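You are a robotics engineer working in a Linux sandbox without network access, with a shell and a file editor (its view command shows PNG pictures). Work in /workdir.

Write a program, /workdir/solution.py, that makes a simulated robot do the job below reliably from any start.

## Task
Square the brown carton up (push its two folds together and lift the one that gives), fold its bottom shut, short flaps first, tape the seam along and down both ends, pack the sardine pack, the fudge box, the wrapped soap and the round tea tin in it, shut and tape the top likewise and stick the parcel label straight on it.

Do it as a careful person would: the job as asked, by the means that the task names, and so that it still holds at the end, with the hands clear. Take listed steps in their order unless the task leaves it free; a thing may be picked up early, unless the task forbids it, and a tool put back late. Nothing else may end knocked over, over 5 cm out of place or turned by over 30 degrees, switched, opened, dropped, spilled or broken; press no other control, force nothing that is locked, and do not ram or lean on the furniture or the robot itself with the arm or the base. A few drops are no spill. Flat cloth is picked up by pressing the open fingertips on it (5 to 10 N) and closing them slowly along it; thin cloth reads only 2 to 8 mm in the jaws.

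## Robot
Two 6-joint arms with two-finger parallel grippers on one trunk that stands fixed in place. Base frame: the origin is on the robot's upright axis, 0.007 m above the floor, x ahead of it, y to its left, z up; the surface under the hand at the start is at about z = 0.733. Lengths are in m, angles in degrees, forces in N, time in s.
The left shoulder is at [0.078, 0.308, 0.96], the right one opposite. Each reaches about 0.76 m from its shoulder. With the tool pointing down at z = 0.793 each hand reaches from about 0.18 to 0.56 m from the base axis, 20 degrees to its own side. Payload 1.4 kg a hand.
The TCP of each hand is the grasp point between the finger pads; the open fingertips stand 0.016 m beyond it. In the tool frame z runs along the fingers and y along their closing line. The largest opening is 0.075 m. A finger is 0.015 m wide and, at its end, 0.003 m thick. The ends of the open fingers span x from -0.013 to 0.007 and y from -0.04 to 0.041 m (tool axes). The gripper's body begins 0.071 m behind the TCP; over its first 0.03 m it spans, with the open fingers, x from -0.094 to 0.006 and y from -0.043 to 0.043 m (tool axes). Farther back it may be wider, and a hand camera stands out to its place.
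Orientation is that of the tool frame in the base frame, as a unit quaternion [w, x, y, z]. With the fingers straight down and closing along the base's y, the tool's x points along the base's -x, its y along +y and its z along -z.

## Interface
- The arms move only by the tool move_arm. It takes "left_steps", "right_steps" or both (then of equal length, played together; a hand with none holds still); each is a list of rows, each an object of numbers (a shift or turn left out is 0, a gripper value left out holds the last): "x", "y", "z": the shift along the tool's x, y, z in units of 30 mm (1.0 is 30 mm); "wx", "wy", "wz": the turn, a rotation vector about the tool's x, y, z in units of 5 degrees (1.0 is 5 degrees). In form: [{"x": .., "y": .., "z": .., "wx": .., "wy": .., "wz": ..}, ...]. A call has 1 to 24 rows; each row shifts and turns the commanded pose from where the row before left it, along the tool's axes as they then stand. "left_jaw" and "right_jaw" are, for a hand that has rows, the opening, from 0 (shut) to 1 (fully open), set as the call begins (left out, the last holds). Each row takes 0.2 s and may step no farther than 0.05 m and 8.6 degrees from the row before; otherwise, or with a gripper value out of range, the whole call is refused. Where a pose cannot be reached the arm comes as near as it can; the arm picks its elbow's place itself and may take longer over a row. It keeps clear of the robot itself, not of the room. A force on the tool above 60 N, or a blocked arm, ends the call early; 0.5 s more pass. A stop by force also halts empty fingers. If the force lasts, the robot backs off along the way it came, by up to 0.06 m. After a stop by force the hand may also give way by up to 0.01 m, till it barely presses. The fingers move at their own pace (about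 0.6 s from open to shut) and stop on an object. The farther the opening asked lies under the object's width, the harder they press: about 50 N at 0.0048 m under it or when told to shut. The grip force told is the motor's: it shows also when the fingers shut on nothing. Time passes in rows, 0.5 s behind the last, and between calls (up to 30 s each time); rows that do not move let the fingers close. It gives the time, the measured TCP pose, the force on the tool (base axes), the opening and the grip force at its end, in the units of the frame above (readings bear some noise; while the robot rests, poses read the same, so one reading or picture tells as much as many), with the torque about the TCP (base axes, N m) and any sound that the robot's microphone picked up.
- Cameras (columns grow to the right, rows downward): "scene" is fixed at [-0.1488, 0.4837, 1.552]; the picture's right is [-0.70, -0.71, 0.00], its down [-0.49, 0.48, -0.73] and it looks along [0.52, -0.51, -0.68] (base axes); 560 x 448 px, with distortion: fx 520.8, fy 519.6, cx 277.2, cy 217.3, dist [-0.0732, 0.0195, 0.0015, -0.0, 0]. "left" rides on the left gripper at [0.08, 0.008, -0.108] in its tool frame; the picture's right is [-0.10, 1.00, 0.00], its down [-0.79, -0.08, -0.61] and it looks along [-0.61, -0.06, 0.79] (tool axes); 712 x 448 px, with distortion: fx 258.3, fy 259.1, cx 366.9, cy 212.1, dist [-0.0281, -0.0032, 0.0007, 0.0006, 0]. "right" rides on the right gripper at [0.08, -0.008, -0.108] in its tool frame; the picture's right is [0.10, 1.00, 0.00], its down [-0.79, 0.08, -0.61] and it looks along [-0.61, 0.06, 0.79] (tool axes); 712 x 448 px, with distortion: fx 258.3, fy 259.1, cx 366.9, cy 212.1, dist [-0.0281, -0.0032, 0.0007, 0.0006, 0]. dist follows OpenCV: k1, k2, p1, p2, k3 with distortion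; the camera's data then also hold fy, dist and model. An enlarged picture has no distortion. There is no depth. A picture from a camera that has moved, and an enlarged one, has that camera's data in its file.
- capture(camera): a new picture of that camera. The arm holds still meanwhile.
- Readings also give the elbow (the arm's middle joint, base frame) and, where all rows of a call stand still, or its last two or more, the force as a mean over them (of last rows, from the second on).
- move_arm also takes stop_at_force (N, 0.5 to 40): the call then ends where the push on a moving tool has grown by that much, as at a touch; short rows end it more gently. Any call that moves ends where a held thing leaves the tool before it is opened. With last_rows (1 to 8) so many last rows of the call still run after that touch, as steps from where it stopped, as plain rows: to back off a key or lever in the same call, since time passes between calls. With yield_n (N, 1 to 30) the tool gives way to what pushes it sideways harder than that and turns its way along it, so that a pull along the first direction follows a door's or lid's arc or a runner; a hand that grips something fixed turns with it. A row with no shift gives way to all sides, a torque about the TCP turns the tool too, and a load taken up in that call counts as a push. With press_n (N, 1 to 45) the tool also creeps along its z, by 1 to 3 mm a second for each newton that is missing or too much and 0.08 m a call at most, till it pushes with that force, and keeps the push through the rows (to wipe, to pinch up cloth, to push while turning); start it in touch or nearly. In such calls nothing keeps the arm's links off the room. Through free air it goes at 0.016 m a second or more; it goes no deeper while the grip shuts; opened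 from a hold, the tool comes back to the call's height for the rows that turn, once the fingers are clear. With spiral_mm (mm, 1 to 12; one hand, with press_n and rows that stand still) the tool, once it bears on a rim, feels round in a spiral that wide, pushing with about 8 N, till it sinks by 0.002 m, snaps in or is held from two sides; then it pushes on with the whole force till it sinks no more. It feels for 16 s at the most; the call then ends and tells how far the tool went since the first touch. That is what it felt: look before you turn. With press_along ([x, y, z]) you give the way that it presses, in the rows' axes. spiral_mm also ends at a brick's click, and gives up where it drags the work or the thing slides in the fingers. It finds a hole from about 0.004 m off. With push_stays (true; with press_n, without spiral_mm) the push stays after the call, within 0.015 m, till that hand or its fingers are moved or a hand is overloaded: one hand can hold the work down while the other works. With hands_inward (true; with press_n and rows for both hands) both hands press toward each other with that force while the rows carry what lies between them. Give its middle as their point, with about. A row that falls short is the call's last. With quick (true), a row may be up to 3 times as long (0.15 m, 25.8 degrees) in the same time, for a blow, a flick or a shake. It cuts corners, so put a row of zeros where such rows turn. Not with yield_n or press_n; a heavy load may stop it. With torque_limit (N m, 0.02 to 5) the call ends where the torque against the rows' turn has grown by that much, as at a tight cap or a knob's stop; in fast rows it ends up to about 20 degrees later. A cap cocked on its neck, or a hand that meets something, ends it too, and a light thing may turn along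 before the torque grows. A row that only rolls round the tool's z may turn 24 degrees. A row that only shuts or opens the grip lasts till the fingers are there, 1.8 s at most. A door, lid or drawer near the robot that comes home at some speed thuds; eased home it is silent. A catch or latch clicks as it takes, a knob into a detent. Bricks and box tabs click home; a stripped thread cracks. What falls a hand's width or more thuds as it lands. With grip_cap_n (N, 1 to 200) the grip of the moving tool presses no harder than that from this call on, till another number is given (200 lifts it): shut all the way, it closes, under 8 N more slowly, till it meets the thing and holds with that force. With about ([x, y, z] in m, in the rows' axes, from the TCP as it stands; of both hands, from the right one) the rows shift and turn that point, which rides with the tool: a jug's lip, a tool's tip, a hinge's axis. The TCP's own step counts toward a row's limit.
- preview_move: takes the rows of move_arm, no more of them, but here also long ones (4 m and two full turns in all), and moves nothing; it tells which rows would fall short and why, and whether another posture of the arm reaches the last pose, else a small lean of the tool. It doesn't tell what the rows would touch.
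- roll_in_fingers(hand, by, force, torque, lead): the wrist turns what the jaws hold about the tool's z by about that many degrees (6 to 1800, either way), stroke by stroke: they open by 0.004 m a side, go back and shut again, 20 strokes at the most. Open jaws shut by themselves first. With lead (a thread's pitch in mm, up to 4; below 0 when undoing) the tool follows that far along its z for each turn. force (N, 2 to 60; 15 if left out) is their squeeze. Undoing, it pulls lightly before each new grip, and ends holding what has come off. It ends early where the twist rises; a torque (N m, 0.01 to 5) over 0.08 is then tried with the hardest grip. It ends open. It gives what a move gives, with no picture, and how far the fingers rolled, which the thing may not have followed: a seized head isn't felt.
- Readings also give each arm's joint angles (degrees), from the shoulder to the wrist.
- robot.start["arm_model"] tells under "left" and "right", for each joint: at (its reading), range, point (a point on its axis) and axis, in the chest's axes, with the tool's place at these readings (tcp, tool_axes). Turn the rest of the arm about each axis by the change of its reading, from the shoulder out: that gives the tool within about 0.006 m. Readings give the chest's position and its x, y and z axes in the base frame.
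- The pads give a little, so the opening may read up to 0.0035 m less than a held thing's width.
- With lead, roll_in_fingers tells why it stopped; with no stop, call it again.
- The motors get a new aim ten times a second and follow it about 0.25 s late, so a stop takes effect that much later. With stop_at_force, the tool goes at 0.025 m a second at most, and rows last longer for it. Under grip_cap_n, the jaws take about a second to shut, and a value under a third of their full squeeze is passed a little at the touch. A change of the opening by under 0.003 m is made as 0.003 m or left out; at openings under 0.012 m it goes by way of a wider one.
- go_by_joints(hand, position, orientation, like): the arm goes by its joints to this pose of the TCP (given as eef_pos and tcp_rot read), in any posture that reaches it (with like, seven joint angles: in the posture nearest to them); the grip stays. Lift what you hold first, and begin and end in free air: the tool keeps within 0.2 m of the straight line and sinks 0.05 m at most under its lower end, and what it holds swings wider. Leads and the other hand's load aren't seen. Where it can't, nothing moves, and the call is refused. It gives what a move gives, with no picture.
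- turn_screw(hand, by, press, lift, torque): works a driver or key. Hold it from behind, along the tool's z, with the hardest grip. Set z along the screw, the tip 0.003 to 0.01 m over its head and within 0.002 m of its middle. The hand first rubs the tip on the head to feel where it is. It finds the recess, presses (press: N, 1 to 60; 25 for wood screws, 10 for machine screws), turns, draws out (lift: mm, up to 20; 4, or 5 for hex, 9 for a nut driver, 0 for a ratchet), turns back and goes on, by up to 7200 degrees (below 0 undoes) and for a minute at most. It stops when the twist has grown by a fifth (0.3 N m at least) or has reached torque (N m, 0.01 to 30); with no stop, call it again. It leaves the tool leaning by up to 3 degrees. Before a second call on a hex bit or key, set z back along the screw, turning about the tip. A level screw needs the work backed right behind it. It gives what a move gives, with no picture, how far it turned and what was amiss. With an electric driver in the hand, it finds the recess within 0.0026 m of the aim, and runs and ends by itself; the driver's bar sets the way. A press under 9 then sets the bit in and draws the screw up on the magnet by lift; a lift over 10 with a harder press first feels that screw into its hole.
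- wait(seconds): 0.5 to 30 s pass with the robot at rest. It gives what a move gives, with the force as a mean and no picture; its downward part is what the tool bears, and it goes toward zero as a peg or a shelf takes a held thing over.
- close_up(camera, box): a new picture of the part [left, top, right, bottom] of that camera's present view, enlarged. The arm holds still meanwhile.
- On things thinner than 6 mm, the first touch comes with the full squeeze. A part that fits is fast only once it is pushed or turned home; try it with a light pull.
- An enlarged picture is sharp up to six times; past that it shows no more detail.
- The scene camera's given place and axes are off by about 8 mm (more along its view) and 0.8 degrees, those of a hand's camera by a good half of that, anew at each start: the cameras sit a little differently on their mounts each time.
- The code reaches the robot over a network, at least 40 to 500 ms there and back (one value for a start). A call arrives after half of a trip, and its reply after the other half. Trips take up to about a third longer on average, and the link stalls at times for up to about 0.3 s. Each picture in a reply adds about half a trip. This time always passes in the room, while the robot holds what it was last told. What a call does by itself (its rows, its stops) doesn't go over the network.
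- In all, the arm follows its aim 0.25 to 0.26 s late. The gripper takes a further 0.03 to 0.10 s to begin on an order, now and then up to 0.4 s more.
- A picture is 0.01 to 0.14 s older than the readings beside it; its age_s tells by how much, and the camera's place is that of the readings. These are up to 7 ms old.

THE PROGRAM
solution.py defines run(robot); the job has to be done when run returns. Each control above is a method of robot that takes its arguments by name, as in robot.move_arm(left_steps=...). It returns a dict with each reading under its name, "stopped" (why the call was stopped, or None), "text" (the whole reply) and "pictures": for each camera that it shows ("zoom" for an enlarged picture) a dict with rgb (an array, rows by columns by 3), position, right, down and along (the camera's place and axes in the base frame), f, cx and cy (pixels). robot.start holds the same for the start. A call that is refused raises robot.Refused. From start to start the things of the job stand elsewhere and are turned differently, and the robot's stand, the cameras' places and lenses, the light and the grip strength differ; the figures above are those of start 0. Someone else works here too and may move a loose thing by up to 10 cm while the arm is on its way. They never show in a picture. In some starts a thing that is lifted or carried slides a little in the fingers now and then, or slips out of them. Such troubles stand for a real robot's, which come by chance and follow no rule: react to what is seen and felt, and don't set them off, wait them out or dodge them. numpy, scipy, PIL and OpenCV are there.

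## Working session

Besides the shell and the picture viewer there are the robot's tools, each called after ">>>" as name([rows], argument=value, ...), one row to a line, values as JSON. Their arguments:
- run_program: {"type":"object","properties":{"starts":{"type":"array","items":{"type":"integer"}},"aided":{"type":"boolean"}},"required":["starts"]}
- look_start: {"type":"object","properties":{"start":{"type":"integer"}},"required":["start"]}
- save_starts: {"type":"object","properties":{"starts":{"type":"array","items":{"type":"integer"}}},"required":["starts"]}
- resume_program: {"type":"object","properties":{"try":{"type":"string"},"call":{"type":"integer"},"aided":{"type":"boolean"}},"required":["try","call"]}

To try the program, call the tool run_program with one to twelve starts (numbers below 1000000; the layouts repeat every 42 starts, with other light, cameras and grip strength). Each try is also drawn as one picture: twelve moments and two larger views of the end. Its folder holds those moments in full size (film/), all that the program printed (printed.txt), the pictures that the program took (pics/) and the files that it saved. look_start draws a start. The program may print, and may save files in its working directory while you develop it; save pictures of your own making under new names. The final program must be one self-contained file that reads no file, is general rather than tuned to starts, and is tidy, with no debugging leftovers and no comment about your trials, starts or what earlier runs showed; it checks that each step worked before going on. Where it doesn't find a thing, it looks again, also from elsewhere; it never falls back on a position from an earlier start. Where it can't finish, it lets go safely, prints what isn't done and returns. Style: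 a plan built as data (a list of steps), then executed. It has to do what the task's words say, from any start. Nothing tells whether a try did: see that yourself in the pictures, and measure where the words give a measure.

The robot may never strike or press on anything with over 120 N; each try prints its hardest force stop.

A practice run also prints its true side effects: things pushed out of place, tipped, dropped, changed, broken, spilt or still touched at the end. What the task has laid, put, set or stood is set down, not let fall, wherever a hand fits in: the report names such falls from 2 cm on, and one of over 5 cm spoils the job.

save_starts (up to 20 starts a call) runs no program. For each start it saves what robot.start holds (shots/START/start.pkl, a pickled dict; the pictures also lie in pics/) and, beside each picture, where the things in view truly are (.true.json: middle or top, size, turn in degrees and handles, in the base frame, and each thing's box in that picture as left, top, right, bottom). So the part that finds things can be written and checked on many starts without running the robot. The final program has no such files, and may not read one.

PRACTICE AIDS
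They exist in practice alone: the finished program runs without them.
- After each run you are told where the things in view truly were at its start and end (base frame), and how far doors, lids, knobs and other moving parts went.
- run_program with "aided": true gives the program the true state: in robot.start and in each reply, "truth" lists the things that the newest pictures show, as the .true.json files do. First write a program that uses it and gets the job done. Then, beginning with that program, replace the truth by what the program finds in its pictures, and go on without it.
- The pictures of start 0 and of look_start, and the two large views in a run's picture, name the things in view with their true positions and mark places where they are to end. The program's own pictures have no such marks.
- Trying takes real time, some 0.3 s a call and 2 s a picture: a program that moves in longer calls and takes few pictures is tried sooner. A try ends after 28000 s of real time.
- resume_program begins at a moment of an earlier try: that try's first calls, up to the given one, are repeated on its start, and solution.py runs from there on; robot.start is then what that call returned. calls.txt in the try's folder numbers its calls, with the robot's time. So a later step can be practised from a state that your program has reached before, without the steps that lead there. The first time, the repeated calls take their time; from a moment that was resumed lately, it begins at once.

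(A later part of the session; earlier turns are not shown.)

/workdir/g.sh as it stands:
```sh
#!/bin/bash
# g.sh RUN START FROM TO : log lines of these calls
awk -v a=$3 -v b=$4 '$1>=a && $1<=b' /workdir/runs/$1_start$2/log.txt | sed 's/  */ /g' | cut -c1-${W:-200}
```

>>> run_program(starts=[254,272,276,318,214,218,222,231,233,235,237,238], aided=true)

```text
start 254: the program ran to its end; ended at 2751 s after 1761 calls; force stops 0; side effects: none; picture: runs/134_start254/film.png
truly, at the start (base frame, m): brown carton middle [0.299, -0.274, 0.742], turned -106.0 degrees; sardine pack middle [0.385, 0.076, 0.753], turned 143.0 degrees; brown carton inside top [0.256, -0.262, 0.829], turned -106.0 degrees; fudge box middle [0.291, -0.024, 0.759], turned -29.0 degrees; wrapped soap middle [0.435, -0.055, 0.754], turned -154.0 degrees; round tea tin middle [0.533, 0.146, 0.761], turned 78.0 degrees; parcel label middle [0.547, -0.093, 0.816], turned -105.0 degrees; brown carton left wall middle [0.309, -0.24, 0.749], turned to 2.0 degrees (shut 90.0, open 0.0); brown carton left bottom flap middle [0.222, -0.215, 0.749], turned to 0.0 degrees (shut 90.0, open 0.0); brown carton front bottom flap middle [0.209, -0.248, 0.742], turned to 0.0 degrees (shut 90.0, open 0.0); brown carton left top flap middle [0.395, -0.265, 0.749], turned to 0.0 degrees (shut 90.0, open 0.0); brown carton front top flap middle [0.389, -0.3, 0.742], turned to 0.0 degrees (shut 90.0, open 0.0); brown carton back wall middle [0.252, -0.437, 0.752], turned to 178.0 degrees (shut 90.0, open 0.0); brown carton back bottom flap middle [0.161, -0.411, 0.752], turned to 0.0 degrees (shut 90.0, open 0.0); brown carton back top flap middle [0.342, -0.463, 0.752], turned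 to 0.0 degrees (shut 90.0, open 0.0); brown carton right wall middle [0.242, -0.471, 0.745], turned to 2.0 degrees (shut 90.0, open 0.0)
truly, at the end (base frame, m): brown carton middle [0.464, -0.168, 0.793], turned -50.0 degrees; parcel label middle [0.398, -0.221, 0.845], turned -141.0 degrees; brown carton back top flap middle [0.364, -0.252, 0.844], turned to 90.2 degrees (shut 90.0, open 0.0); brown carton back wall middle [0.331, -0.28, 0.793], turned to 90.1 degrees (shut 90.0, open 0.0); brown carton right top flap middle [0.449, -0.284, 0.84], turned to 89.9 degrees (shut 90.0, open 0.0); brown carton left top flap middle [0.347, -0.164, 0.84], turned to 89.9 degrees (shut 90.0, open 0.0); brown carton front top flap middle [0.431, -0.196, 0.843], turned to 90.2 degrees (shut 90.0, open 0.0); brown carton right wall middle [0.476, -0.317, 0.793], turned to 89.9 degrees (shut 90.0, open 0.0); brown carton left wall middle [0.319, -0.131, 0.793], turned to 89.9 degrees (shut 90.0, open 0.0); brown carton back bottom flap middle [0.364, -0.252, 0.742], turned to 90.0 degrees (shut 90.0, open 0.0); label feeder middle [0.573, -0.099, 0.778], turned -105.0 degrees; blue tape gun middle [0.299, -0.659, 0.77], turned -6.0 degrees
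truly, parts that move: brown carton left wall turns from 90 (shut) to 0 (open) degrees: 2 at the start, 2 to 135 on the way, 89.9 at the end; brown carton left bottom flap turns from 90 (shut) to 0 (open) degrees: 0 at the start, -0.4 to 136 on the way, 89.7 at the end; brown carton front bottom flap turns from 90 (shut) to 0 (open) degrees: 0 at the start, -7.3 to 90.3 on the way, 90 at the end; brown carton left top flap turns from 90 (shut) to 0 (open) degrees: 0 at the start, 0 to 117.6 on the way, 89.9 at the end; brown carton front top flap turns from 90 (shut) to 0 (open) degrees: 0 at the start, 0 to 90.3 on the way, 90.2 at the end; brown carton back wall turns from 90 (shut) to 0 (open) degrees: 178 at the start, 45 to 178 on the way, 90.1 at the end; brown carton back bottom flap turns from 90 (shut) to 0 (open) degrees: 0 at the start, -16.7 to 90.3 on the way, 90 at the end; brown carton back top flap turns from 90 (shut) to 0 (open) degrees: 0 at the start, -27 to 90.3 on the way, 90.2 at the end
Could not open the carton and stand it up: the walls did not stay upright.
Could not pack the tea tin: the tea tin did not get down to its place.

start 272: the program ran to its end; ended at 2080 s after 1463 calls; force stops 0; side effects: none; picture: runs/134_start272/film.png
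truly, at the start (base frame, m): brown carton middle [0.3, -0.118, 0.746], turned -62.0 degrees; sardine pack middle [0.304, 0.342, 0.759], turned -164.0 degrees; brown carton inside top [0.261, -0.138, 0.833], turned -62.0 degrees; fudge box middle [0.319, 0.164, 0.762], turned 0.0 degrees; wrapped soap middle [0.194, 0.198, 0.758], turned -138.0 degrees; round tea tin middle [0.293, 0.08, 0.764], turned 16.0 degrees; parcel label middle [0.424, 0.205, 0.82], turned -87.0 degrees; brown carton left wall middle [0.284, -0.086, 0.753], turned to 2.0 degrees (shut 90.0, open 0.0); brown carton left top flap middle [0.364, -0.045, 0.753], turned to 0.0 degrees (shut 90.0, open 0.0); brown carton front top flap middle [0.383, -0.074, 0.746], turned to 0.0 degrees (shut 90.0, open 0.0); brown carton left bottom flap middle [0.204, -0.128, 0.753], turned to 0.0 degrees (shut 90.0, open 0.0); brown carton front bottom flap middle [0.217, -0.161, 0.746], turned to 0.0 degrees (shut 90.0, open 0.0); label feeder middle [0.45, 0.206, 0.782], turned -87.0 degrees; brown carton back wall middle [0.379, -0.268, 0.756], turned to 178.0 degrees (shut 90.0, open 0.0); brown carton back top flap middle [0.462, -0.224, 0.756], turned to 0.0 degrees (shut 90.0, open 0.0); brown carton back bottom flap middle [0.296, -0.312, 0.756], turned to 0.0 degrees (shut 90.0, open 0.0)
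truly, at the end (base frame, m): brown carton middle [0.476, -0.141, 0.797], turned -50.0 degrees; parcel label middle [0.414, -0.194, 0.849], turned -138.0 degrees; brown carton back top flap middle [0.377, -0.226, 0.847], turned to 90.2 degrees (shut 90.0, open 0.0); brown carton back wall middle [0.344, -0.254, 0.797], turned to 90.1 degrees (shut 90.0, open 0.0); brown carton right top flap middle [0.461, -0.257, 0.844], turned to 89.9 degrees (shut 90.0, open 0.0); brown carton left top flap middle [0.359, -0.137, 0.844], turned to 89.9 degrees (shut 90.0, open 0.0); brown carton left wall middle [0.331, -0.105, 0.797], turned to 89.9 degrees (shut 90.0, open 0.0); blue tape gun middle [0.427, -0.505, 0.773], turned 27.0 degrees; brown carton right wall middle [0.489, -0.29, 0.797], turned to 89.9 degrees (shut 90.0, open 0.0); brown carton back bottom flap middle [0.377, -0.226, 0.746], turned to 90.0 degrees (shut 90.0, open 0.0); label feeder middle [0.45, 0.206, 0.782], turned -87.0 degrees; brown carton front top flap middle [0.443, -0.169, 0.847], turned to 90.2 degrees (shut 90.0, open 0.0)
truly, parts that move: brown carton left wall turns from 90 (shut) to 0 (open) degrees: 2 at the start, 2 to 135 on the way, 89.9 at the end; brown carton left top flap turns from 90 (shut) to 0 (open) degrees: 0 at the start, -0.7 to 125.4 on the way, 89.9 at the end; brown carton front top flap turns from 90 (shut) to 0 (open) degrees: 0 at the start, -0.2 to 90.3 on the way, 90.2 at the end; brown carton left bottom flap turns from 90 (shut) to 0 (open) degrees: 0 at the start, -1.2 to 136.8 on the way, 89.7 at the end; brown carton front bottom flap turns from 90 (shut) to 0 (open) degrees: 0 at the start, -3.1 to 90.3 on the way, 90 at the end; brown carton back wall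 turns from 90 (shut) to 0 (open) degrees: 178 at the start, 45 to 178 on the way, 90.1 at the end; brown carton back top flap turns from 90 (shut) to 0 (open) degrees: 0 at the start, -0.2 to 90.3 on the way, 90.2 at the end; brown carton back bottom flap turns from 90 (shut) to 0 (open) degrees: 0 at the start, -15.6 to 90.3 on the way, 90 at the end

start 276: the program ran to its end; ended at 3067 s after 1690 calls; force stops 1, the hardest at 92 N; side effects: gift carton back bottom is still touched; gift carton front bottom is still touched; gift gun is still touched; picture: runs/134_start276/film.png
truly, at the start (base frame, m): brown carton middle [0.293, -0.375, 0.737], turned -125.0 degrees; sardine pack middle [0.378, 0.081, 0.748], turned 76.0 degrees; brown carton inside top [0.257, -0.35, 0.824], turned -125.0 degrees; fudge box middle [0.251, -0.143, 0.752], turned -20.0 degrees; wrapped soap middle [0.444, -0.119, 0.748], turned -28.0 degrees; round tea tin middle [0.348, -0.191, 0.756], turned -135.0 degrees; parcel label middle [0.517, -0.227, 0.81], turned -134.0 degrees; brown carton left wall middle [0.313, -0.346, 0.744], turned to 2.0 degrees (shut 90.0, open 0.0); brown carton left bottom flap middle [0.239, -0.295, 0.744], turned to 0.0 degrees (shut 90.0, open 0.0); brown carton front bottom flap middle [0.216, -0.322, 0.737], turned to 0.0 degrees (shut 90.0, open 0.0); brown carton left top flap middle [0.387, -0.398, 0.744], turned to 0.0 degrees (shut 90.0, open 0.0); brown carton front top flap middle [0.371, -0.429, 0.737], turned to 0.0 degrees (shut 90.0, open 0.0); brown carton back wall middle [0.197, -0.515, 0.747], turned to 178.0 degrees (shut 90.0, open 0.0); brown carton back bottom flap middle [0.12, -0.462, 0.747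], turned to 0.0 degrees (shut 90.0, open 0.0); brown carton back top flap middle [0.274, -0.568, 0.747], turned to 0.0 degrees (shut 90.0, open 0.0); brown carton right wall middle [0.177, -0.544, 0.74], turned to 2.0 degrees (shut 90.0, open 0.0)
truly, at the end (base frame, m): brown carton middle [0.256, -0.295, 0.872], turned -62.0 degrees; sardine pack middle [0.378, 0.081, 0.748], turned 76.0 degrees; brown carton inside top [0.332, -0.253, 0.916], turned -62.0 degrees; fudge box middle [0.328, -0.004, 0.752], turned 1.0 degrees; wrapped soap middle [0.45, -0.079, 0.748], turned -45.0 degrees; round tea tin middle [0.526, -0.45, 0.756], turned 125.0 degrees; parcel label middle [0.518, -0.227, 0.81], turned -134.0 degrees; brown carton left bottom flap middle [0.295, -0.184, 0.918], turned to 90.5 degrees (shut 90.0, open 0.0); brown carton left wall middle [0.275, -0.146, 0.872], turned to 89.7 degrees (shut 90.0, open 0.0); blue tape gun middle [0.414, -0.396, 1.064], turned 104.0 degrees; brown carton front bottom flap middle [0.294, -0.274, 0.922], turned to 90.3 degrees (shut 90.0, open 0.0); brown carton back bottom flap middle [0.371, -0.233, 0.922], turned to 90.3 degrees (shut 90.0, open 0.0); brown carton back wall middle [0.409, -0.213, 0.872], turned to 90.3 degrees (shut 90.0, open 0.0); brown carton left top flap middle [0.275, -0.147, 0.782], turned to 0.8 degrees (shut 90.0, open 0.0); brown carton right bottom flap middle [0.37, -0.323, 0.918], turned to 90.5 degrees (shut 90.0, open 0.0); brown carton front top flap middle [0.257, -0.294, 0.778], turned to 1.1 degrees (shut 90.0, open 0.0)
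truly, parts that move: brown carton left wall turns from 90 (shut) to 0 (open) degrees: 2 at the start, 2 to 134.3 on the way, 89.7 at the end; brown carton left bottom flap turns from 90 (shut) to 0 (open) degrees: 0 at the start, 0 to 136.3 on the way, 90.5 at the end; brown carton front bottom flap turns from 90 (shut) to 0 (open) degrees: 0 at the start, -2.3 to 90.3 on the way, 90.3 at the end; brown carton left top flap turns from 90 (shut) to 0 (open) degrees: 0 at the start, -0.1 to 8.9 on the way, 0.8 at the end; brown carton front top flap turns from 90 (shut) to 0 (open) degrees: 0 at the start, -2.6 to 4.4 on the way, 1.1 at the end; brown carton back wall turns from 90 (shut) to 0 (open) degrees: 178 at the start, 45.7 to 178 on the way, 90.3 at the end; brown carton back bottom flap turns from 90 (shut) to 0 (open) degrees: 0 at the start, -19.3 to 90.3 on the way, 90.3 at the end; brown carton back top flap turns from 90 (shut) to 0 (open) degrees: 0 at the start, -1.1 to 3 on the way, -0.6 at the end
Could not open the carton and stand it up: stopped in row 3 (right hand): the force on the tool passed its limit at 92 N (the readings are from after the stop); the commanded pose is now the measured one.
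Could not open the carton and stand it up: a pose was out of reach.
Could not open the carton and stand it up: the left hand lacks reach or room.
Could not tape the bottom: the tape gun's roller left its way.
Could not tape the bottom: the tape gun's roller left its way.
Could not tape the bottom: the tape did not stick all along.
Could not tape the bottom: the tape gun's roller left its way.
Could not tape the bottom: the tape gun's roller left its way.

start 318: the program ran to its end; ended at 2288 s after 1594 calls; force stops 0; side effects: none; picture: runs/134_start318/film.png
truly, at the start (base frame, m): brown carton middle [0.293, -0.375, 0.737], turned -125.0 degrees; sardine pack middle [0.378, 0.081, 0.748], turned 76.0 degrees; brown carton inside top [0.257, -0.35, 0.824], turned -125.0 degrees; fudge box middle [0.251, -0.143, 0.752], turned -20.0 degrees; wrapped soap middle [0.444, -0.12, 0.748], turned -28.0 degrees; round tea tin middle [0.348, -0.191, 0.756], turned -135.0 degrees; parcel label middle [0.517, -0.227, 0.81], turned -134.0 degrees; brown carton left wall middle [0.313, -0.347, 0.744], turned to 2.0 degrees (shut 90.0, open 0.0); brown carton left bottom flap middle [0.239, -0.295, 0.744], turned to 0.0 degrees (shut 90.0, open 0.0); brown carton front bottom flap middle [0.216, -0.322, 0.737], turned to 0.0 degrees (shut 90.0, open 0.0); brown carton left top flap middle [0.387, -0.398, 0.744], turned to 0.0 degrees (shut 90.0, open 0.0); brown carton front top flap middle [0.37, -0.429, 0.737], turned to 0.0 degrees (shut 90.0, open 0.0); brown carton back wall middle [0.197, -0.515, 0.747], turned to 178.0 degrees (shut 90.0, open 0.0); brown carton back bottom flap middle [0.12, -0.462, 0.747], turned to 0.0 degrees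 (shut 90.0, open 0.0); label feeder middle [0.536, -0.245, 0.773], turned -134.0 degrees; brown carton back top flap middle [0.274, -0.569, 0.747], turned to 0.0 degrees (shut 90.0, open 0.0)
truly, at the end (base frame, m): brown carton middle [0.407, -0.209, 0.788], turned -59.0 degrees; parcel label middle [0.517, -0.227, 0.81], turned -134.0 degrees; brown carton back top flap middle [0.286, -0.282, 0.867], turned to 48.2 degrees (shut 90.0, open 0.0); brown carton right top flap middle [0.374, -0.321, 0.836], turned to 87.3 degrees (shut 90.0, open 0.0); brown carton back wall middle [0.259, -0.299, 0.788], turned to 90.2 degrees (shut 90.0, open 0.0); brown carton front top flap middle [0.378, -0.226, 0.865], turned to 51.6 degrees (shut 90.0, open 0.0); brown carton left top flap middle [0.292, -0.186, 0.836], turned to 87.5 degrees (shut 90.0, open 0.0); brown carton right wall middle [0.396, -0.358, 0.788], turned to 89.8 degrees (shut 90.0, open 0.0); brown carton back bottom flap middle [0.296, -0.276, 0.737], turned to 90.0 degrees (shut 90.0, open 0.0); brown carton left wall middle [0.27, -0.15, 0.788], turned to 89.8 degrees (shut 90.0, open 0.0); label feeder middle [0.536, -0.245, 0.773], turned -134.0 degrees
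truly, parts that move: brown carton left wall turns from 90 (shut) to 0 (open) degrees: 2 at the start, 2 to 135 on the way, 89.8 at the end; brown carton left bottom flap turns from 90 (shut) to 0 (open) degrees: 0 at the start, 0 to 135.4 on the way, 89.7 at the end; brown carton front bottom flap turns from 90 (shut) to 0 (open) degrees: 0 at the start, -5.4 to 90.3 on the way, 90 at the end; brown carton left top flap turns from 90 (shut) to 0 (open) degrees: 0 at the start, -2.5 to 115.6 on the way, 87.5 at the end; brown carton front top flap turns from 90 (shut) to 0 (open) degrees: 0 at the start, -1.2 to 90.1 on the way, 51.6 at the end; brown carton back wall turns from 90 (shut) to 0 (open) degrees: 178 at the start, 45 to 178 on the way, 90.2 at the end; brown carton back bottom flap turns from 90 (shut) to 0 (open) degrees: 0 at the start, -20.3 to 90.3 on the way, 90 at the end; brown carton back top flap turns from 90 (shut) to 0 (open) degrees: 0 at the start, -0.6 to 87.2 on the way, 48.2 at the end
Could not open the carton and stand it up: a pose was out of reach.
Could not open the carton and stand it up: a pose was out of reach.
Could not open the carton and stand it up: the left hand lacks reach or room.
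Could not turn the carton over: the carton did not land on its bottom.
Could not pack the sardine pack: the sardine pack does not stay where it was seen.
Could not set the carton handy for folding: the carton is not where it was put.
Could not set the carton handy for folding: the carton is not where it was put.
Could not set the carton handy for taping: the carton is not where it was put.

start 214: the program ran to its end; ended at 2143 s after 1327 calls; force stops 0; side effects: none; picture: runs/134_start214/film.png
truly, at the start (base frame, m): brown carton middle [0.371, -0.158, 0.751], turned -95.0 degrees; sardine pack middle [0.264, 0.197, 0.763], turned -78.0 degrees; brown carton inside top [0.327, -0.154, 0.838], turned -95.0 degrees; fudge box middle [0.458, 0.225, 0.767], turned 163.0 degrees; wrapped soap middle [0.337, 0.0, 0.763], turned 1.0 degrees; round tea tin middle [0.233, 0.04, 0.77], turned -100.0 degrees; parcel label middle [0.519, 0.09, 0.825], turned -95.0 degrees; brown carton left bottom flap middle [0.285, -0.115, 0.758], turned to 0.0 degrees (shut 90.0, open 0.0); brown carton front bottom flap middle [0.278, -0.149, 0.751], turned to 0.0 degrees (shut 90.0, open 0.0); brown carton left wall middle [0.374, -0.123, 0.758], turned to 2.0 degrees (shut 90.0, open 0.0); brown carton back bottom flap middle [0.262, -0.318, 0.761], turned to 0.0 degrees (shut 90.0, open 0.0); label feeder middle [0.545, 0.087, 0.787], turned -95.0 degrees; brown carton left top flap middle [0.464, -0.131, 0.758], turned to 0.0 degrees (shut 90.0, open 0.0); brown carton front top flap middle [0.464, -0.166, 0.751], turned to 0.0 degrees (shut 90.0, open 0.0); brown carton back wall middle [0.355, -0.327, 0.761], turned to 178.0 degrees (shut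 90.0, open 0.0); brown carton right bottom flap middle [0.263, -0.354, 0.754], turned to -0.0 degrees (shut 90.0, open 0.0)
truly, at the end (base frame, m): brown carton middle [0.483, -0.151, 0.802], turned -50.0 degrees; parcel label middle [0.417, -0.204, 0.854], turned -140.0 degrees; brown carton back top flap middle [0.383, -0.234, 0.852], turned to 90.1 degrees (shut 90.0, open 0.0); brown carton back wall middle [0.349, -0.262, 0.802], turned to 90.2 degrees (shut 90.0, open 0.0); brown carton right top flap middle [0.466, -0.267, 0.849], turned to 89.9 degrees (shut 90.0, open 0.0); brown carton left top flap middle [0.366, -0.146, 0.849], turned to 89.9 degrees (shut 90.0, open 0.0); brown carton left wall middle [0.338, -0.113, 0.802], turned to 89.8 degrees (shut 90.0, open 0.0); brown carton right wall middle [0.494, -0.3, 0.802], turned to 89.8 degrees (shut 90.0, open 0.0); brown carton front top flap middle [0.449, -0.178, 0.852], turned to 90.2 degrees (shut 90.0, open 0.0); blue tape gun middle [0.332, -0.605, 0.778], turned 12.0 degrees; label feeder middle [0.545, 0.087, 0.787], turned -95.0 degrees
truly, parts that move: brown carton left bottom flap turns from 90 (shut) to 0 (open) degrees: 0 at the start, -1.3 to 135.1 on the way, 89.7 at the end; brown carton front bottom flap turns from 90 (shut) to 0 (open) degrees: 0 at the start, -4.9 to 90.3 on the way, 90 at the end; brown carton left wall turns from 90 (shut) to 0 (open) degrees: 2 at the start, 2 to 135 on the way, 89.8 at the end; brown carton back bottom flap turns from 90 (shut) to 0 (open) degrees: 0 at the start, -20.2 to 90.3 on the way, 90 at the end; brown carton left top flap turns from 90 (shut) to 0 (open) degrees: 0 at the start, 0 to 119.1 on the way, 89.9 at the end; brown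 carton front top flap turns from 90 (shut) to 0 (open) degrees: 0 at the start, -0.3 to 90.3 on the way, 90.2 at the end; brown carton back wall turns from 90 (shut) to 0 (open) degrees: 178 at the start, 45 to 178 on the way, 90.2 at the end; brown carton right bottom flap turns from 90 (shut) to 0 (open) degrees: -0 at the start, -0.5 to 130.2 on the way, 89.7 at the end

start 218: the program ran to its end; ended at 445 s after 253 calls; force stops 0; side effects: gift tea is still touched; picture: runs/134_start218/film.png
truly, at the start (base frame, m): brown carton middle [0.332, -0.209, 0.751], turned -94.0 degrees; sardine pack middle [0.415, 0.174, 0.763], turned -162.0 degrees; brown carton inside top [0.287, -0.206, 0.838], turned -94.0 degrees; fudge box middle [0.313, 0.01, 0.766], turned -29.0 degrees; wrapped soap middle [0.295, 0.199, 0.762], turned 178.0 degrees; round tea tin middle [0.466, -0.063, 0.769], turned 175.0 degrees; parcel label middle [0.476, 0.041, 0.824], turned -94.0 degrees; brown carton left wall middle [0.334, -0.174, 0.758], turned to 2.0 degrees (shut 90.0, open 0.0); brown carton front bottom flap middle [0.238, -0.202, 0.751], turned to 0.0 degrees (shut 90.0, open 0.0); brown carton left bottom flap middle [0.245, -0.167, 0.758], turned to 0.0 degrees (shut 90.0, open 0.0); brown carton back wall middle [0.319, -0.378, 0.761], turned to 178.0 degrees (shut 90.0, open 0.0); brown carton front top flap middle [0.425, -0.216, 0.751], turned to 0.0 degrees (shut 90.0, open 0.0); brown carton left top flap middle [0.424, -0.181, 0.758], turned to 0.0 degrees (shut 90.0, open 0.0); brown carton back bottom flap middle [0.225, -0.371, 0.761], turned to 0.0 degrees (shut 90.0, open 0.0); brown carton back top flap middle [0.412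, -0.386, 0.761], turned to 0.0 degrees (shut 90.0, open 0.0); brown carton right wall middle [0.316, -0.414, 0.754], turned to 2.0 degrees (shut 90.0, open 0.0)
truly, at the end (base frame, m): brown carton middle [0.332, -0.209, 0.751], turned -94.0 degrees; sardine pack middle [0.415, 0.174, 0.763], turned -162.0 degrees; brown carton inside top [0.287, -0.206, 0.838], turned -94.0 degrees; fudge box middle [0.295, 0.071, 0.766], turned -45.0 degrees; wrapped soap middle [0.295, 0.199, 0.762], turned 178.0 degrees; round tea tin middle [0.355, -0.028, 0.797], turned -125.0 degrees; parcel label middle [0.476, 0.041, 0.824], turned -94.0 degrees; brown carton left wall middle [0.334, -0.174, 0.758], turned to 2.0 degrees (shut 90.0, open 0.0); label feeder middle [0.502, 0.039, 0.787], turned -94.0 degrees; brown carton left top flap middle [0.424, -0.181, 0.758], turned to 0.0 degrees (shut 90.0, open 0.0); brown carton left bottom flap middle [0.245, -0.167, 0.758], turned to 0.0 degrees (shut 90.0, open 0.0); brown carton front top flap middle [0.425, -0.216, 0.751], turned to 0.0 degrees (shut 90.0, open 0.0); brown carton front bottom flap middle [0.238, -0.202, 0.751], turned to 0.0 degrees (shut 90.0, open 0.0); brown carton back wall middle [0.319, -0.378, 0.761], turned to 178.0 degrees (shut 90.0, open 0.0); brown carton back top flap middle [0.412, -0.386, 0.761], turned to 0.0 degrees (shut 90.0, open 0.0); brown carton back bottom flap middle [0.225, -0.371, 0.761], turned to 0.0 degrees (shut 90.0, open 0.0)
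truly, parts that move: brown carton left wall turns from 90 (shut) to 0 (open) degrees: 2 at the start, 2 to 2 on the way, 2 at the end; brown carton front bottom flap turns from 90 (shut) to 0 (open) degrees: 0 at the start, 0 to 0 on the way, 0 at the end; brown carton left bottom flap turns from 90 (shut) to 0 (open) degrees: 0 at the start, 0 to 0 on the way, 0 at the end; brown carton back wall turns from 90 (shut) to 0 (open) degrees: 178 at the start, 178 to 178 on the way, 178 at the end; brown carton front top flap turns from 90 (shut) to 0 (open) degrees: 0 at the start, 0 to 0 on the way, 0 at the end; brown carton left top flap turns from 90 (shut) to 0 (open) degrees: 0 at the start, 0 to 0 on the way, 0 at the end; brown carton back bottom flap turns from 90 (shut) to 0 (open) degrees: 0 at the start, 0 to 0 on the way, 0 at the end; brown carton back top flap turns from 90 (shut) to 0 (open) degrees: 0 at the start, 0 to 0 on the way, 0 at the end
Could not lay the flat carton handy: the tea tin did not get down to its place.
Could not lay the flat carton handy: the tea tin did not get down to its place.
Could not lay the flat carton handy: the tea tin did not get down to its place.
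Could not lay the flat carton handy: the tea tin did not get down to its place.
Could not lay the flat carton handy: the tea tin did not get down to its place.
Could not lay the flat carton handy: the tea tin did not get down to its place.
  And the tea tin did not get down to its place.

start 222: the program ran to its end; ended at 1901 s after 1447 calls; force stops 0; side effects: none; picture: runs/134_start222/film.png
truly, at the start (base frame, m): brown carton middle [0.45, -0.292, 0.74], turned -93.0 degrees; sardine pack middle [0.309, 0.103, 0.751], turned 137.0 degrees; brown carton inside top [0.406, -0.29, 0.826], turned -93.0 degrees; fudge box middle [0.313, -0.04, 0.757], turned -48.0 degrees; wrapped soap middle [0.425, 0.195, 0.753], turned 130.0 degrees; round tea tin middle [0.413, 0.091, 0.757], turned -66.0 degrees; parcel label middle [0.573, 0.008, 0.813], turned -104.0 degrees; brown carton left bottom flap middle [0.362, -0.253, 0.747], turned to 0.0 degrees (shut 90.0, open 0.0); brown carton front bottom flap middle [0.357, -0.288, 0.74], turned to 0.0 degrees (shut 90.0, open 0.0); brown carton back bottom flap middle [0.348, -0.457, 0.749], turned to 0.0 degrees (shut 90.0, open 0.0); brown carton left wall middle [0.452, -0.257, 0.747], turned to 2.0 degrees (shut 90.0, open 0.0); brown carton right bottom flap middle [0.35, -0.492, 0.743], turned to -0.0 degrees (shut 90.0, open 0.0); brown carton back wall middle [0.442, -0.462, 0.749], turned to 178.0 degrees (shut 90.0, open 0.0); brown carton right wall middle [0.44, -0.497, 0.743], turned to 2.0 degrees (shut 90.0, open 0.0); brown carton left top flap middle [0.542, -0.262, 0.747], turned to 0.0 degrees (shut 90.0, open 0.0); brown carton front top flap middle [0.544, -0.297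, 0.74], turned to 0.0 degrees (shut 90.0, open 0.0)
truly, at the end (base frame, m): brown carton middle [0.48, -0.15, 0.79], turned -52.0 degrees; parcel label middle [0.408, -0.205, 0.843], turned -143.0 degrees; brown carton back top flap middle [0.376, -0.23, 0.841], turned to 90.2 degrees (shut 90.0, open 0.0); brown carton back wall middle [0.342, -0.256, 0.79], turned to 89.9 degrees (shut 90.0, open 0.0); brown carton right top flap middle [0.459, -0.265, 0.837], turned to 89.9 degrees (shut 90.0, open 0.0); brown carton left top flap middle [0.363, -0.141, 0.837], turned to 89.9 degrees (shut 90.0, open 0.0); brown carton left wall middle [0.336, -0.107, 0.79], turned to 90.1 degrees (shut 90.0, open 0.0); brown carton front top flap middle [0.446, -0.177, 0.841], turned to 90.2 degrees (shut 90.0, open 0.0); brown carton right wall middle [0.485, -0.3, 0.79], turned to 90.1 degrees (shut 90.0, open 0.0); brown carton back bottom flap middle [0.376, -0.23, 0.74], turned to 90.0 degrees (shut 90.0, open 0.0); label feeder middle [0.598, 0.002, 0.775], turned -104.0 degrees; blue tape gun middle [0.447, -0.686, 0.767], turned 19.0 degrees
truly, parts that move: brown carton left bottom flap turns from 90 (shut) to 0 (open) degrees: 0 at the start, 0 to 135.4 on the way, 89.7 at the end; brown carton front bottom flap turns from 90 (shut) to 0 (open) degrees: 0 at the start, -1.1 to 90.3 on the way, 90 at the end; brown carton back bottom flap turns from 90 (shut) to 0 (open) degrees: 0 at the start, -7.3 to 90.3 on the way, 90 at the end; brown carton left wall turns from 90 (shut) to 0 (open) degrees: 2 at the start, 2 to 135 on the way, 90.1 at the end; brown carton right bottom flap turns from 90 (shut) to 0 (open) degrees: -0 at the start, -1.7 to 130 on the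 way, 89.7 at the end; brown carton back wall turns from 90 (shut) to 0 (open) degrees: 178 at the start, 45 to 178 on the way, 89.9 at the end; brown carton right wall turns from 90 (shut) to 0 (open) degrees: 2 at the start, 2 to 135 on the way, 90.1 at the end; brown carton left top flap turns from 90 (shut) to 0 (open) degrees: 0 at the start, -1.2 to 114.3 on the way, 89.9 at the end
Could not fold the short top flaps: the short flaps sprang back too far.
Could not tape the top: stopped in row 7 (right hand): the held thing left the tool; the commanded pose is now the measured one.

start 231: the program ran to its end; ended at 2228 s after 1481 calls; force stops 0; side effects: none; picture: runs/134_start231/film.png
truly, at the start (base frame, m): brown carton middle [0.33, -0.24, 0.733], turned -88.0 degrees; sardine pack middle [0.219, 0.114, 0.744], turned 163.0 degrees; brown carton inside top [0.285, -0.242, 0.82], turned -88.0 degrees; fudge box middle [0.232, -0.09, 0.75], turned 5.0 degrees; wrapped soap middle [0.319, 0.071, 0.745], turned -88.0 degrees; round tea tin middle [0.356, -0.054, 0.752], turned -133.0 degrees; parcel label middle [0.444, 0.025, 0.807], turned -88.0 degrees; brown carton back wall middle [0.337, -0.41, 0.743], turned to 178.0 degrees (shut 90.0, open 0.0); brown carton back bottom flap middle [0.243, -0.414, 0.743], turned to 0.0 degrees (shut 90.0, open 0.0); brown carton front bottom flap middle [0.236, -0.244, 0.733], turned to 0.0 degrees (shut 90.0, open 0.0); brown carton left wall middle [0.329, -0.205, 0.74], turned to 2.0 degrees (shut 90.0, open 0.0); brown carton left bottom flap middle [0.239, -0.209, 0.74], turned to 0.0 degrees (shut 90.0, open 0.0); brown carton back top flap middle [0.431, -0.406, 0.743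], turned to 0.0 degrees (shut 90.0, open 0.0); brown carton front top flap middle [0.424, -0.236, 0.733], turned to 0.0 degrees (shut 90.0, open 0.0); brown carton left top flap middle [0.418, -0.201, 0.74], turned to 0.0 degrees (shut 90.0, open 0.0); label feeder middle [0.47, 0.026, 0.769], turned -88.0 degrees
truly, at the end (base frame, m): brown carton middle [0.477, -0.172, 0.784], turned -54.0 degrees; parcel label middle [0.415, -0.224, 0.836], turned -143.0 degrees; brown carton back top flap middle [0.371, -0.248, 0.834], turned to 90.1 degrees (shut 90.0, open 0.0); brown carton back wall middle [0.336, -0.274, 0.784], turned to 90.0 degrees (shut 90.0, open 0.0); brown carton right top flap middle [0.453, -0.286, 0.831], turned to 89.9 degrees (shut 90.0, open 0.0); brown carton right wall middle [0.478, -0.321, 0.784], turned to 90.0 degrees (shut 90.0, open 0.0); brown carton front top flap middle [0.442, -0.197, 0.834], turned to 90.2 degrees (shut 90.0, open 0.0); brown carton left top flap middle [0.36, -0.159, 0.831], turned to 89.9 degrees (shut 90.0, open 0.0); label feeder middle [0.47, 0.026, 0.769], turned -88.0 degrees; brown carton left wall middle [0.335, -0.124, 0.784], turned to 90.0 degrees (shut 90.0, open 0.0); brown carton left bottom flap middle [0.36, -0.159, 0.737], turned to 89.7 degrees (shut 90.0, open 0.0); blue tape gun middle [0.358, -0.685, 0.76], turned 18.0 degrees; carton leaflet middle [0.717, -0.309, 0.864], turned -88.0 degrees
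truly, parts that move: brown carton back wall turns from 90 (shut) to 0 (open) degrees: 178 at the start, 45 to 178 on the way, 90 at the end; brown carton back bottom flap turns from 90 (shut) to 0 (open) degrees: 0 at the start, -17 to 90.3 on the way, 90 at the end; brown carton front bottom flap turns from 90 (shut) to 0 (open) degrees: 0 at the start, -1.9 to 90.3 on the way, 90 at the end; brown carton left wall turns from 90 (shut) to 0 (open) degrees: 2 at the start, 2 to 135 on the way, 90 at the end; brown carton left bottom flap turns from 90 (shut) to 0 (open) degrees: 0 at the start, 0 to 136.6 on the way, 89.7 at the end; brown carton back top flap turns from 90 (shut) to 0 (open) degrees: 0 at the start, -24.9 to 90.3 on the way, 90.1 at the end; brown carton front top flap turns from 90 (shut) to 0 (open) degrees: 0 at the start, -1.2 to 90.3 on the way, 90.2 at the end; brown carton left top flap turns from 90 (shut) to 0 (open) degrees: 0 at the start, -1.2 to 116.4 on the way, 89.9 at the end
Could not pack the wrapped soap: the right hand lacks reach or room.

start 233: the program ran to its end; ended at 2011 s after 1504 calls; force stops 0; side effects: none; picture: runs/134_start233/film.png
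truly, at the start (base frame, m): brown carton middle [0.451, -0.136, 0.744], turned -78.0 degrees; sardine pack middle [0.267, 0.203, 0.755], turned -6.0 degrees; brown carton inside top [0.407, -0.145, 0.831], turned -78.0 degrees; fudge box middle [0.345, 0.028, 0.761], turned -104.0 degrees; wrapped soap middle [0.395, 0.211, 0.755], turned -160.0 degrees; round tea tin middle [0.457, 0.034, 0.762], turned 175.0 degrees; parcel label middle [0.518, 0.145, 0.817], turned -78.0 degrees; brown carton left bottom flap middle [0.355, -0.12, 0.751], turned to 0.0 degrees (shut 90.0, open 0.0); brown carton front bottom flap middle [0.359, -0.156, 0.744], turned to 0.0 degrees (shut 90.0, open 0.0); brown carton left wall middle [0.443, -0.101, 0.751], turned to 2.0 degrees (shut 90.0, open 0.0); label feeder middle [0.543, 0.15, 0.78], turned -78.0 degrees; brown carton left top flap middle [0.531, -0.082, 0.751], turned to 0.0 degrees (shut 90.0, open 0.0); brown carton back bottom flap middle [0.395, -0.322, 0.754], turned to 0.0 degrees (shut 90.0, open 0.0); brown carton front top flap middle [0.542, -0.116, 0.744], turned to 0.0 degrees (shut 90.0, open 0.0); brown carton back wall middle [0.486, -0.302, 0.754], turned to 178.0 degrees (shut 90.0, open 0.0); brown carton right bottom flap middle [0.406, -0.355, 0.747], turned to -0.0 degrees (shut 90.0, open 0.0)
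truly, at the end (base frame, m): brown carton middle [0.498, -0.147, 0.794], turned -49.0 degrees; parcel label middle [0.435, -0.203, 0.847], turned -138.0 degrees; brown carton back top flap middle [0.4, -0.233, 0.845], turned to 90.1 degrees (shut 90.0, open 0.0); brown carton back wall middle [0.368, -0.262, 0.795], turned to 90.1 degrees (shut 90.0, open 0.0); brown carton right top flap middle [0.485, -0.264, 0.841], turned to 89.9 degrees (shut 90.0, open 0.0); brown carton left top flap middle [0.381, -0.146, 0.841], turned to 89.9 degrees (shut 90.0, open 0.0); brown carton right wall middle [0.513, -0.296, 0.794], turned to 89.9 degrees (shut 90.0, open 0.0); label feeder middle [0.543, 0.15, 0.78], turned -78.0 degrees; brown carton left wall middle [0.352, -0.113, 0.794], turned to 89.9 degrees (shut 90.0, open 0.0); brown carton front top flap middle [0.466, -0.176, 0.845], turned to 90.2 degrees (shut 90.0, open 0.0); blue tape gun middle [0.553, -0.571, 0.771], turned 28.0 degrees
truly, parts that move: brown carton left bottom flap turns from 90 (shut) to 0 (open) degrees: 0 at the start, -1.3 to 136.5 on the way, 89.7 at the end; brown carton front bottom flap turns from 90 (shut) to 0 (open) degrees: 0 at the start, -8.3 to 90.3 on the way, 90 at the end; brown carton left wall turns from 90 (shut) to 0 (open) degrees: 2 at the start, 2 to 135 on the way, 89.9 at the end; brown carton left top flap turns from 90 (shut) to 0 (open) degrees: 0 at the start, -1.7 to 118.2 on the way, 89.9 at the end; brown carton back bottom flap turns from 90 (shut) to 0 (open) degrees: 0 at the start, -9.6 to 90.3 on the way, 90 at the end; brown carton front top flap turns from 90 (shut) to 0 (open) degrees: 0 at the start, -0.3 to 90.3 on the way, 90.2 at the end; brown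 carton back wall turns from 90 (shut) to 0 (open) degrees: 178 at the start, 45 to 178 on the way, 90.1 at the end; brown carton right bottom flap turns from 90 (shut) to 0 (open) degrees: -0 at the start, -0 to 133 on the way, 89.7 at the end

start 235: the program ran to its end; ended at 2429 s after 1817 calls; force stops 0; side effects: none; picture: runs/134_start235/film.png
truly, at the start (base frame, m): brown carton middle [0.534, -0.347, 0.737], turned -94.0 degrees; sardine pack middle [0.37, 0.06, 0.75], turned 55.0 degrees; brown carton inside top [0.489, -0.344, 0.824], turned -94.0 degrees; fudge box middle [0.4, -0.096, 0.755], turned 102.0 degrees; wrapped soap middle [0.509, 0.004, 0.749], turned 175.0 degrees; round tea tin middle [0.513, -0.162, 0.754], turned -92.0 degrees; parcel label middle [0.621, -0.076, 0.81], turned -113.0 degrees; brown carton left bottom flap middle [0.446, -0.306, 0.744], turned to 0.0 degrees (shut 90.0, open 0.0); brown carton front bottom flap middle [0.44, -0.34, 0.737], turned to 0.0 degrees (shut 90.0, open 0.0); brown carton left wall middle [0.536, -0.312, 0.744], turned to 2.0 degrees (shut 90.0, open 0.0); brown carton back bottom flap middle [0.428, -0.51, 0.747], turned to 0.0 degrees (shut 90.0, open 0.0); brown carton right bottom flap middle [0.43, -0.545, 0.74], turned to -0.0 degrees (shut 90.0, open 0.0); brown carton left top flap middle [0.626, -0.318, 0.744], turned to 0.0 degrees (shut 90.0, open 0.0); brown carton back wall middle [0.522, -0.516, 0.747], turned to 178.0 degrees (shut 90.0, open 0.0); brown carton front top flap middle [0.627, -0.353, 0.737], turned to 0.0 degrees (shut 90.0, open 0.0)
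truly, at the end (base frame, m): brown carton middle [0.497, -0.146, 0.788], turned -50.0 degrees; parcel label middle [0.432, -0.202, 0.84], turned -140.0 degrees; brown carton back top flap middle [0.398, -0.231, 0.838], turned to 90.2 degrees (shut 90.0, open 0.0); brown carton back wall middle [0.365, -0.258, 0.788], turned to 90.8 degrees (shut 90.0, open 0.0); brown carton right top flap middle [0.481, -0.263, 0.835], turned to 89.9 degrees (shut 90.0, open 0.0); brown carton left top flap middle [0.381, -0.141, 0.835], turned to 89.9 degrees (shut 90.0, open 0.0); brown carton right wall middle [0.509, -0.296, 0.788], turned to 89.2 degrees (shut 90.0, open 0.0); brown carton back bottom flap middle [0.398, -0.231, 0.737], turned to 90.0 degrees (shut 90.0, open 0.0); brown carton front top flap middle [0.464, -0.173, 0.838], turned to 90.2 degrees (shut 90.0, open 0.0); brown carton left wall middle [0.353, -0.108, 0.788], turned to 89.2 degrees (shut 90.0, open 0.0); label feeder middle [0.645, -0.086, 0.773], turned -113.0 degrees
truly, parts that move: brown carton left bottom flap turns from 90 (shut) to 0 (open) degrees: 0 at the start, -2.7 to 135.4 on the way, 89.7 at the end; brown carton front bottom flap turns from 90 (shut) to 0 (open) degrees: 0 at the start, -1.9 to 90.3 on the way, 90 at the end; brown carton left wall turns from 90 (shut) to 0 (open) degrees: 2 at the start, 2 to 135 on the way, 89.2 at the end; brown carton back bottom flap turns from 90 (shut) to 0 (open) degrees: 0 at the start, -8.8 to 90.3 on the way, 90 at the end; brown carton right bottom flap turns from 90 (shut) to 0 (open) degrees: -0 at the start, -0.4 to 130.8 on the way, 89.7 at the end; brown carton left top flap turns from 90 (shut) to 0 (open) degrees: 0 at the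 start, -1.2 to 112.6 on the way, 89.9 at the end; brown carton back wall turns from 90 (shut) to 0 (open) degrees: 178 at the start, 45 to 178 on the way, 90.8 at the end; brown carton front top flap turns from 90 (shut) to 0 (open) degrees: 0 at the start, -0.1 to 90.3 on the way, 90.2 at the end
Could not put the tape gun back: the jaws missed the tape gun.
Could not put the tape gun back: the fingers met something on their way to the tape gun.
Could not put the tape gun back: the jaws missed the tape gun.
Could not put the tape gun back: the jaws missed the tape gun.
Could not put the tape gun back: the jaws missed the tape gun.

start 237: the program ran to its end; ended at 2431 s after 1491 calls; force stops 0; side effects: none; picture: runs/134_start237/film.png
truly, at the start (base frame, m): brown carton middle [0.463, -0.193, 0.751], turned -81.0 degrees; sardine pack middle [0.264, 0.27, 0.762], turned 137.0 degrees; brown carton inside top [0.419, -0.2, 0.837], turned -81.0 degrees; fudge box middle [0.258, 0.009, 0.767], turned 115.0 degrees; wrapped soap middle [0.47, 0.239, 0.763], turned 141.0 degrees; round tea tin middle [0.332, 0.166, 0.769], turned 57.0 degrees; parcel label middle [0.445, 0.077, 0.824], turned -61.0 degrees; brown carton left bottom flap middle [0.368, -0.172, 0.758], turned to 0.0 degrees (shut 90.0, open 0.0); brown carton front bottom flap middle [0.37, -0.207, 0.751], turned to 0.0 degrees (shut 90.0, open 0.0); brown carton left wall middle [0.457, -0.158, 0.758], turned to 2.0 degrees (shut 90.0, open 0.0); brown carton back bottom flap middle [0.396, -0.375, 0.761], turned to 0.0 degrees (shut 90.0, open 0.0); brown carton left top flap middle [0.546, -0.145, 0.758], turned to 0.0 degrees (shut 90.0, open 0.0); brown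 carton front top flap middle [0.555, -0.179, 0.751], turned to 0.0 degrees (shut 90.0, open 0.0); brown carton right bottom flap middle [0.405, -0.409, 0.754], turned to -0.0 degrees (shut 90.0, open 0.0); brown carton back wall middle [0.489, -0.361, 0.761], turned to 178.0 degrees (shut 90.0, open 0.0); label feeder middle [0.468, 0.09, 0.786], turned -61.0 degrees
truly, at the end (base frame, m): brown carton middle [0.48, -0.146, 0.801], turned -51.0 degrees; parcel label middle [0.406, -0.208, 0.854], turned -142.0 degrees; brown carton back top flap middle [0.378, -0.228, 0.852], turned to 90.2 degrees (shut 90.0, open 0.0); brown carton back wall middle [0.345, -0.255, 0.801], turned to 90.2 degrees (shut 90.0, open 0.0); label feeder middle [0.468, 0.09, 0.786], turned -61.0 degrees; brown carton right top flap middle [0.461, -0.262, 0.848], turned to 89.9 degrees (shut 90.0, open 0.0); brown carton left top flap middle [0.363, -0.139, 0.848], turned to 89.9 degrees (shut 90.0, open 0.0); brown carton left wall middle [0.336, -0.106, 0.801], turned to 89.8 degrees (shut 90.0, open 0.0); brown carton right wall middle [0.488, -0.296, 0.801], turned to 89.8 degrees (shut 90.0, open 0.0); brown carton front top flap middle [0.446, -0.173, 0.852], turned to 90.2 degrees (shut 90.0, open 0.0); brown carton back bottom flap middle [0.378, -0.228, 0.751], turned to 90.0 degrees (shut 90.0, open 0.0); blue tape gun middle [0.433, -0.57, 0.778], turned 24.0 degrees
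truly, parts that move: brown carton left bottom flap turns from 90 (shut) to 0 (open) degrees: 0 at the start, -1.5 to 131.9 on the way, 89.7 at the end; brown carton front bottom flap turns from 90 (shut) to 0 (open) degrees: 0 at the start, -4 to 90.3 on the way, 90 at the end; brown carton left wall turns from 90 (shut) to 0 (open) degrees: 2 at the start, 2 to 135 on the way, 89.8 at the end; brown carton back bottom flap turns from 90 (shut) to 0 (open) degrees: 0 at the start, -8.5 to 90.3 on the way, 90 at the end; brown carton left top flap turns from 90 (shut) to 0 (open) degrees: 0 at the start, 0 to 121.6 on the way, 89.9 at the end; brown carton front top flap turns from 90 (shut) to 0 (open) degrees: 0 at the start, -0.3 to 90.3 on the way, 90.2 at the end; brown carton right bottom flap turns from 90 (shut) to 0 (open) degrees: -0 at the start, -0.7 to 135.9 on the way, 89.7 at the end; brown carton back wall turns from 90 (shut) to 0 (open) degrees: 178 at the start, 45 to 178 on the way, 90.2 at the end
Could not set the carton handy for taping: the carton is not where it was put.

start 238: the program ran to its end; ended at 1972 s after 1294 calls; force stops 0; side effects: none; picture: runs/134_start238/film.png
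truly, at the start (base frame, m): brown carton middle [0.37, -0.117, 0.75], turned -66.0 degrees; sardine pack middle [0.442, 0.264, 0.761], turned -2.0 degrees; brown carton inside top [0.329, -0.135, 0.837], turned -66.0 degrees; fudge box middle [0.362, 0.079, 0.767], turned 158.0 degrees; wrapped soap middle [0.319, 0.182, 0.763], turned -133.0 degrees; round tea tin middle [0.516, 0.069, 0.767], turned 9.0 degrees; parcel label middle [0.598, 0.038, 0.823], turned -90.0 degrees; brown carton left bottom flap middle [0.273, -0.121, 0.757], turned to 0.0 degrees (shut 90.0, open 0.0); brown carton front bottom flap middle [0.284, -0.155, 0.75], turned to 0.0 degrees (shut 90.0, open 0.0); brown carton left wall middle [0.356, -0.085, 0.757], turned to 2.0 degrees (shut 90.0, open 0.0); brown carton left top flap middle [0.438, -0.048, 0.757], turned to 0.0 degrees (shut 90.0, open 0.0); brown carton front top flap middle [0.456, -0.079, 0.75], turned to 0.0 degrees (shut 90.0, open 0.0); brown carton back bottom flap middle [0.353, -0.31, 0.76], turned to 0.0 degrees (shut 90.0, open 0.0); brown carton back wall middle [0.438, -0.272, 0.76], turned to 178.0 degrees (shut 90.0, open 0.0); brown carton right bottom flap middle [0.37, -0.341, 0.753], turned to -0.0 degrees (shut 90.0, open 0.0); brown carton right wall middle [0.453, -0.305, 0.753], turned to 2.0 degrees (shut 90.0, open 0.0)
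truly, at the end (base frame, m): brown carton middle [0.472, -0.146, 0.801], turned -48.0 degrees; parcel label middle [0.407, -0.201, 0.853], turned -138.0 degrees; brown carton back wall middle [0.342, -0.261, 0.801], turned to 90.1 degrees (shut 90.0, open 0.0); brown carton back top flap middle [0.375, -0.232, 0.851], turned to 90.1 degrees (shut 90.0, open 0.0); brown carton left top flap middle [0.355, -0.145, 0.847], turned to 89.9 degrees (shut 90.0, open 0.0); brown carton right top flap middle [0.46, -0.262, 0.847], turned to 89.9 degrees (shut 90.0, open 0.0); brown carton left wall middle [0.326, -0.112, 0.801], turned to 89.9 degrees (shut 90.0, open 0.0); brown carton back bottom flap middle [0.375, -0.232, 0.75], turned to 90.0 degrees (shut 90.0, open 0.0); brown carton right wall middle [0.488, -0.294, 0.801], turned to 89.9 degrees (shut 90.0, open 0.0); brown carton front top flap middle [0.44, -0.174, 0.851], turned to 90.2 degrees (shut 90.0, open 0.0); blue tape gun middle [0.43, -0.594, 0.777], turned 16.0 degrees; label feeder middle [0.624, 0.038, 0.786], turned -90.0 degrees
truly, parts that move: brown carton left bottom flap turns from 90 (shut) to 0 (open) degrees: 0 at the start, -0.4 to 136.7 on the way, 89.7 at the end; brown carton front bottom flap turns from 90 (shut) to 0 (open) degrees: 0 at the start, -4.4 to 90.3 on the way, 90 at the end; brown carton left wall turns from 90 (shut) to 0 (open) degrees: 2 at the start, 2 to 135 on the way, 89.9 at the end; brown carton left top flap turns from 90 (shut) to 0 (open) degrees: 0 at the start, 0 to 119.8 on the way, 89.9 at the end; brown carton front top flap turns from 90 (shut) to 0 (open) degrees: 0 at the start, -0.2 to 90.3 on the way, 90.2 at the end; brown carton back bottom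 flap turns from 90 (shut) to 0 (open) degrees: 0 at the start, -17.7 to 90.3 on the way, 90 at the end; brown carton back wall turns from 90 (shut) to 0 (open) degrees: 178 at the start, 45 to 178 on the way, 90.1 at the end; brown carton right bottom flap turns from 90 (shut) to 0 (open) degrees: -0 at the start, -2.5 to 128.8 on the way, 89.7 at the end
```

```bash
cd /workdir; W=260 ./g.sh 134 218 46 190
```

```text
46 clear fold 2.09 1.71
46 STEP 2 clear_fold | sim 85 wall 184 cpu 27
49 pick fudge box ((r 0))
54 seen fudge box 0.72/0.80 147 [315 8 17] 149 ERR [2 -2 4] -1.5 [-0.04]
58 gripped fudge box 47 47 5.6
59 lifted 47 5.6
62 held fudge box 0.899 109 [-2 1 0] [-0 -1 0] (ERR [3 1 2])
62 put fudge box ((r 0)) [300 75 770]
68 down 16 [-0 2 2] [0 1 0]
69 down 0 [6 3 4] [1 0 -2]
75 seen fudge box 0.83/0.83 146 [298 73 15] 134 ERR [3 2 1] -0.9 [-0.03]
77 pick tea tin ((r 1.5))
82 seen tea tin 0.57/0.77 84 [467 -62 20] 0 ERR [1 1 4] 0 [-0.04]
87 gripped tea tin 48 48 17
88 lifted 48 10.6
91 held tea tin 0.402 29 [-8 -0 -8] [-0 -2 0] (ERR [7 5 40])
91 put tea tin ((r 1.2)) [250 25 771]
96 down 16 [-8 -16 -17] [0 1 -6]
97 FAILED lay_handy the tea tin did not get down to its place (lay_handy:183 make_room:189 shift_aside:180 put:149)
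100 at failure TRUE [332 -209 85] yaw 86 roll 90 pitch 0 c 2 top [0 0 -0 0] bot [0 0 -0 0]
111 seen carton 0.80/0.80 438 [331 -212 89] yaw 86 roll 90 pitch 0 c 3 top [-0 -0 1 1] bot [-0 -1 1 1] ERR [-1 -3 3] -0.1 [1 -0 -0 1 1 -0 -1 1 1]
117 held tea tin 0.356 19 [-3 -0 -2] [-0 -0 0] (ERR [-6 14 37])
117 put tea tin ((r 0)) [275 -25 771]
122 down 16 [-6 -14 -15] [1 1 -8]
123 FAILED lay_handy the tea tin did not get down to its place (put_away:67 put:149)
126 at failure TRUE [332 -209 85] yaw 86 roll 90 pitch 0 c 2 top [0 0 -0 0] bot [0 0 -0 0]
137 seen carton 0.80/0.80 398 [331 -213 88] yaw 86 roll 90 pitch 0 c 3 top [0 0 2 -0] bot [1 -1 2 1] ERR [-1 -4 3] -0.2 [1 0 0 2 -0 1 -1 2 1]
143 held tea tin 0.32 25 [-3 0 -4] [-0 -1 0] (ERR [-6 12 38])
143 put tea tin ((r 0.2)) [275 -25 771]
147 down 16 [0 -1 -15] [0 2 -8]
148 FAILED lay_handy the tea tin did not get down to its place (put_away:67 put:149)
151 at failure TRUE [332 -209 85] yaw 86 roll 90 pitch 0 c 2 top [0 0 -0 0] bot [0 0 -0 0]
162 seen carton 0.79/0.79 436 [331 -212 89] yaw 85 roll 90 pitch 0 c 3 top [-0 -0 3 1] bot [-0 -1 3 1] ERR [-0 -3 3] -0.2 [1 -0 -0 3 1 -0 -1 3 1]
168 held tea tin 0.379 18 [-3 0 -2] [0 -1 -0] (ERR [-6 13 37])
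168 put tea tin ((r 0.3)) [350 -25 771]
174 down 16 [-9 -11 -15] [1 1 -6]
175 FAILED lay_handy the tea tin did not get down to its place (put_away:67 put:149)
178 at failure TRUE [332 -209 85] yaw 86 roll 90 pitch 0 c 2 top [0 0 -0 0] bot [0 0 -0 0]
189 seen carton 0.79/0.79 440 [331 -213 89] yaw 85 roll 90 pitch 0 c 3 top [0 0 3 1] bot [-0 -1 3 1] ERR [-0 -4 4] -0.3 [1 0 0 3 1 -0 -1 3 1]
```

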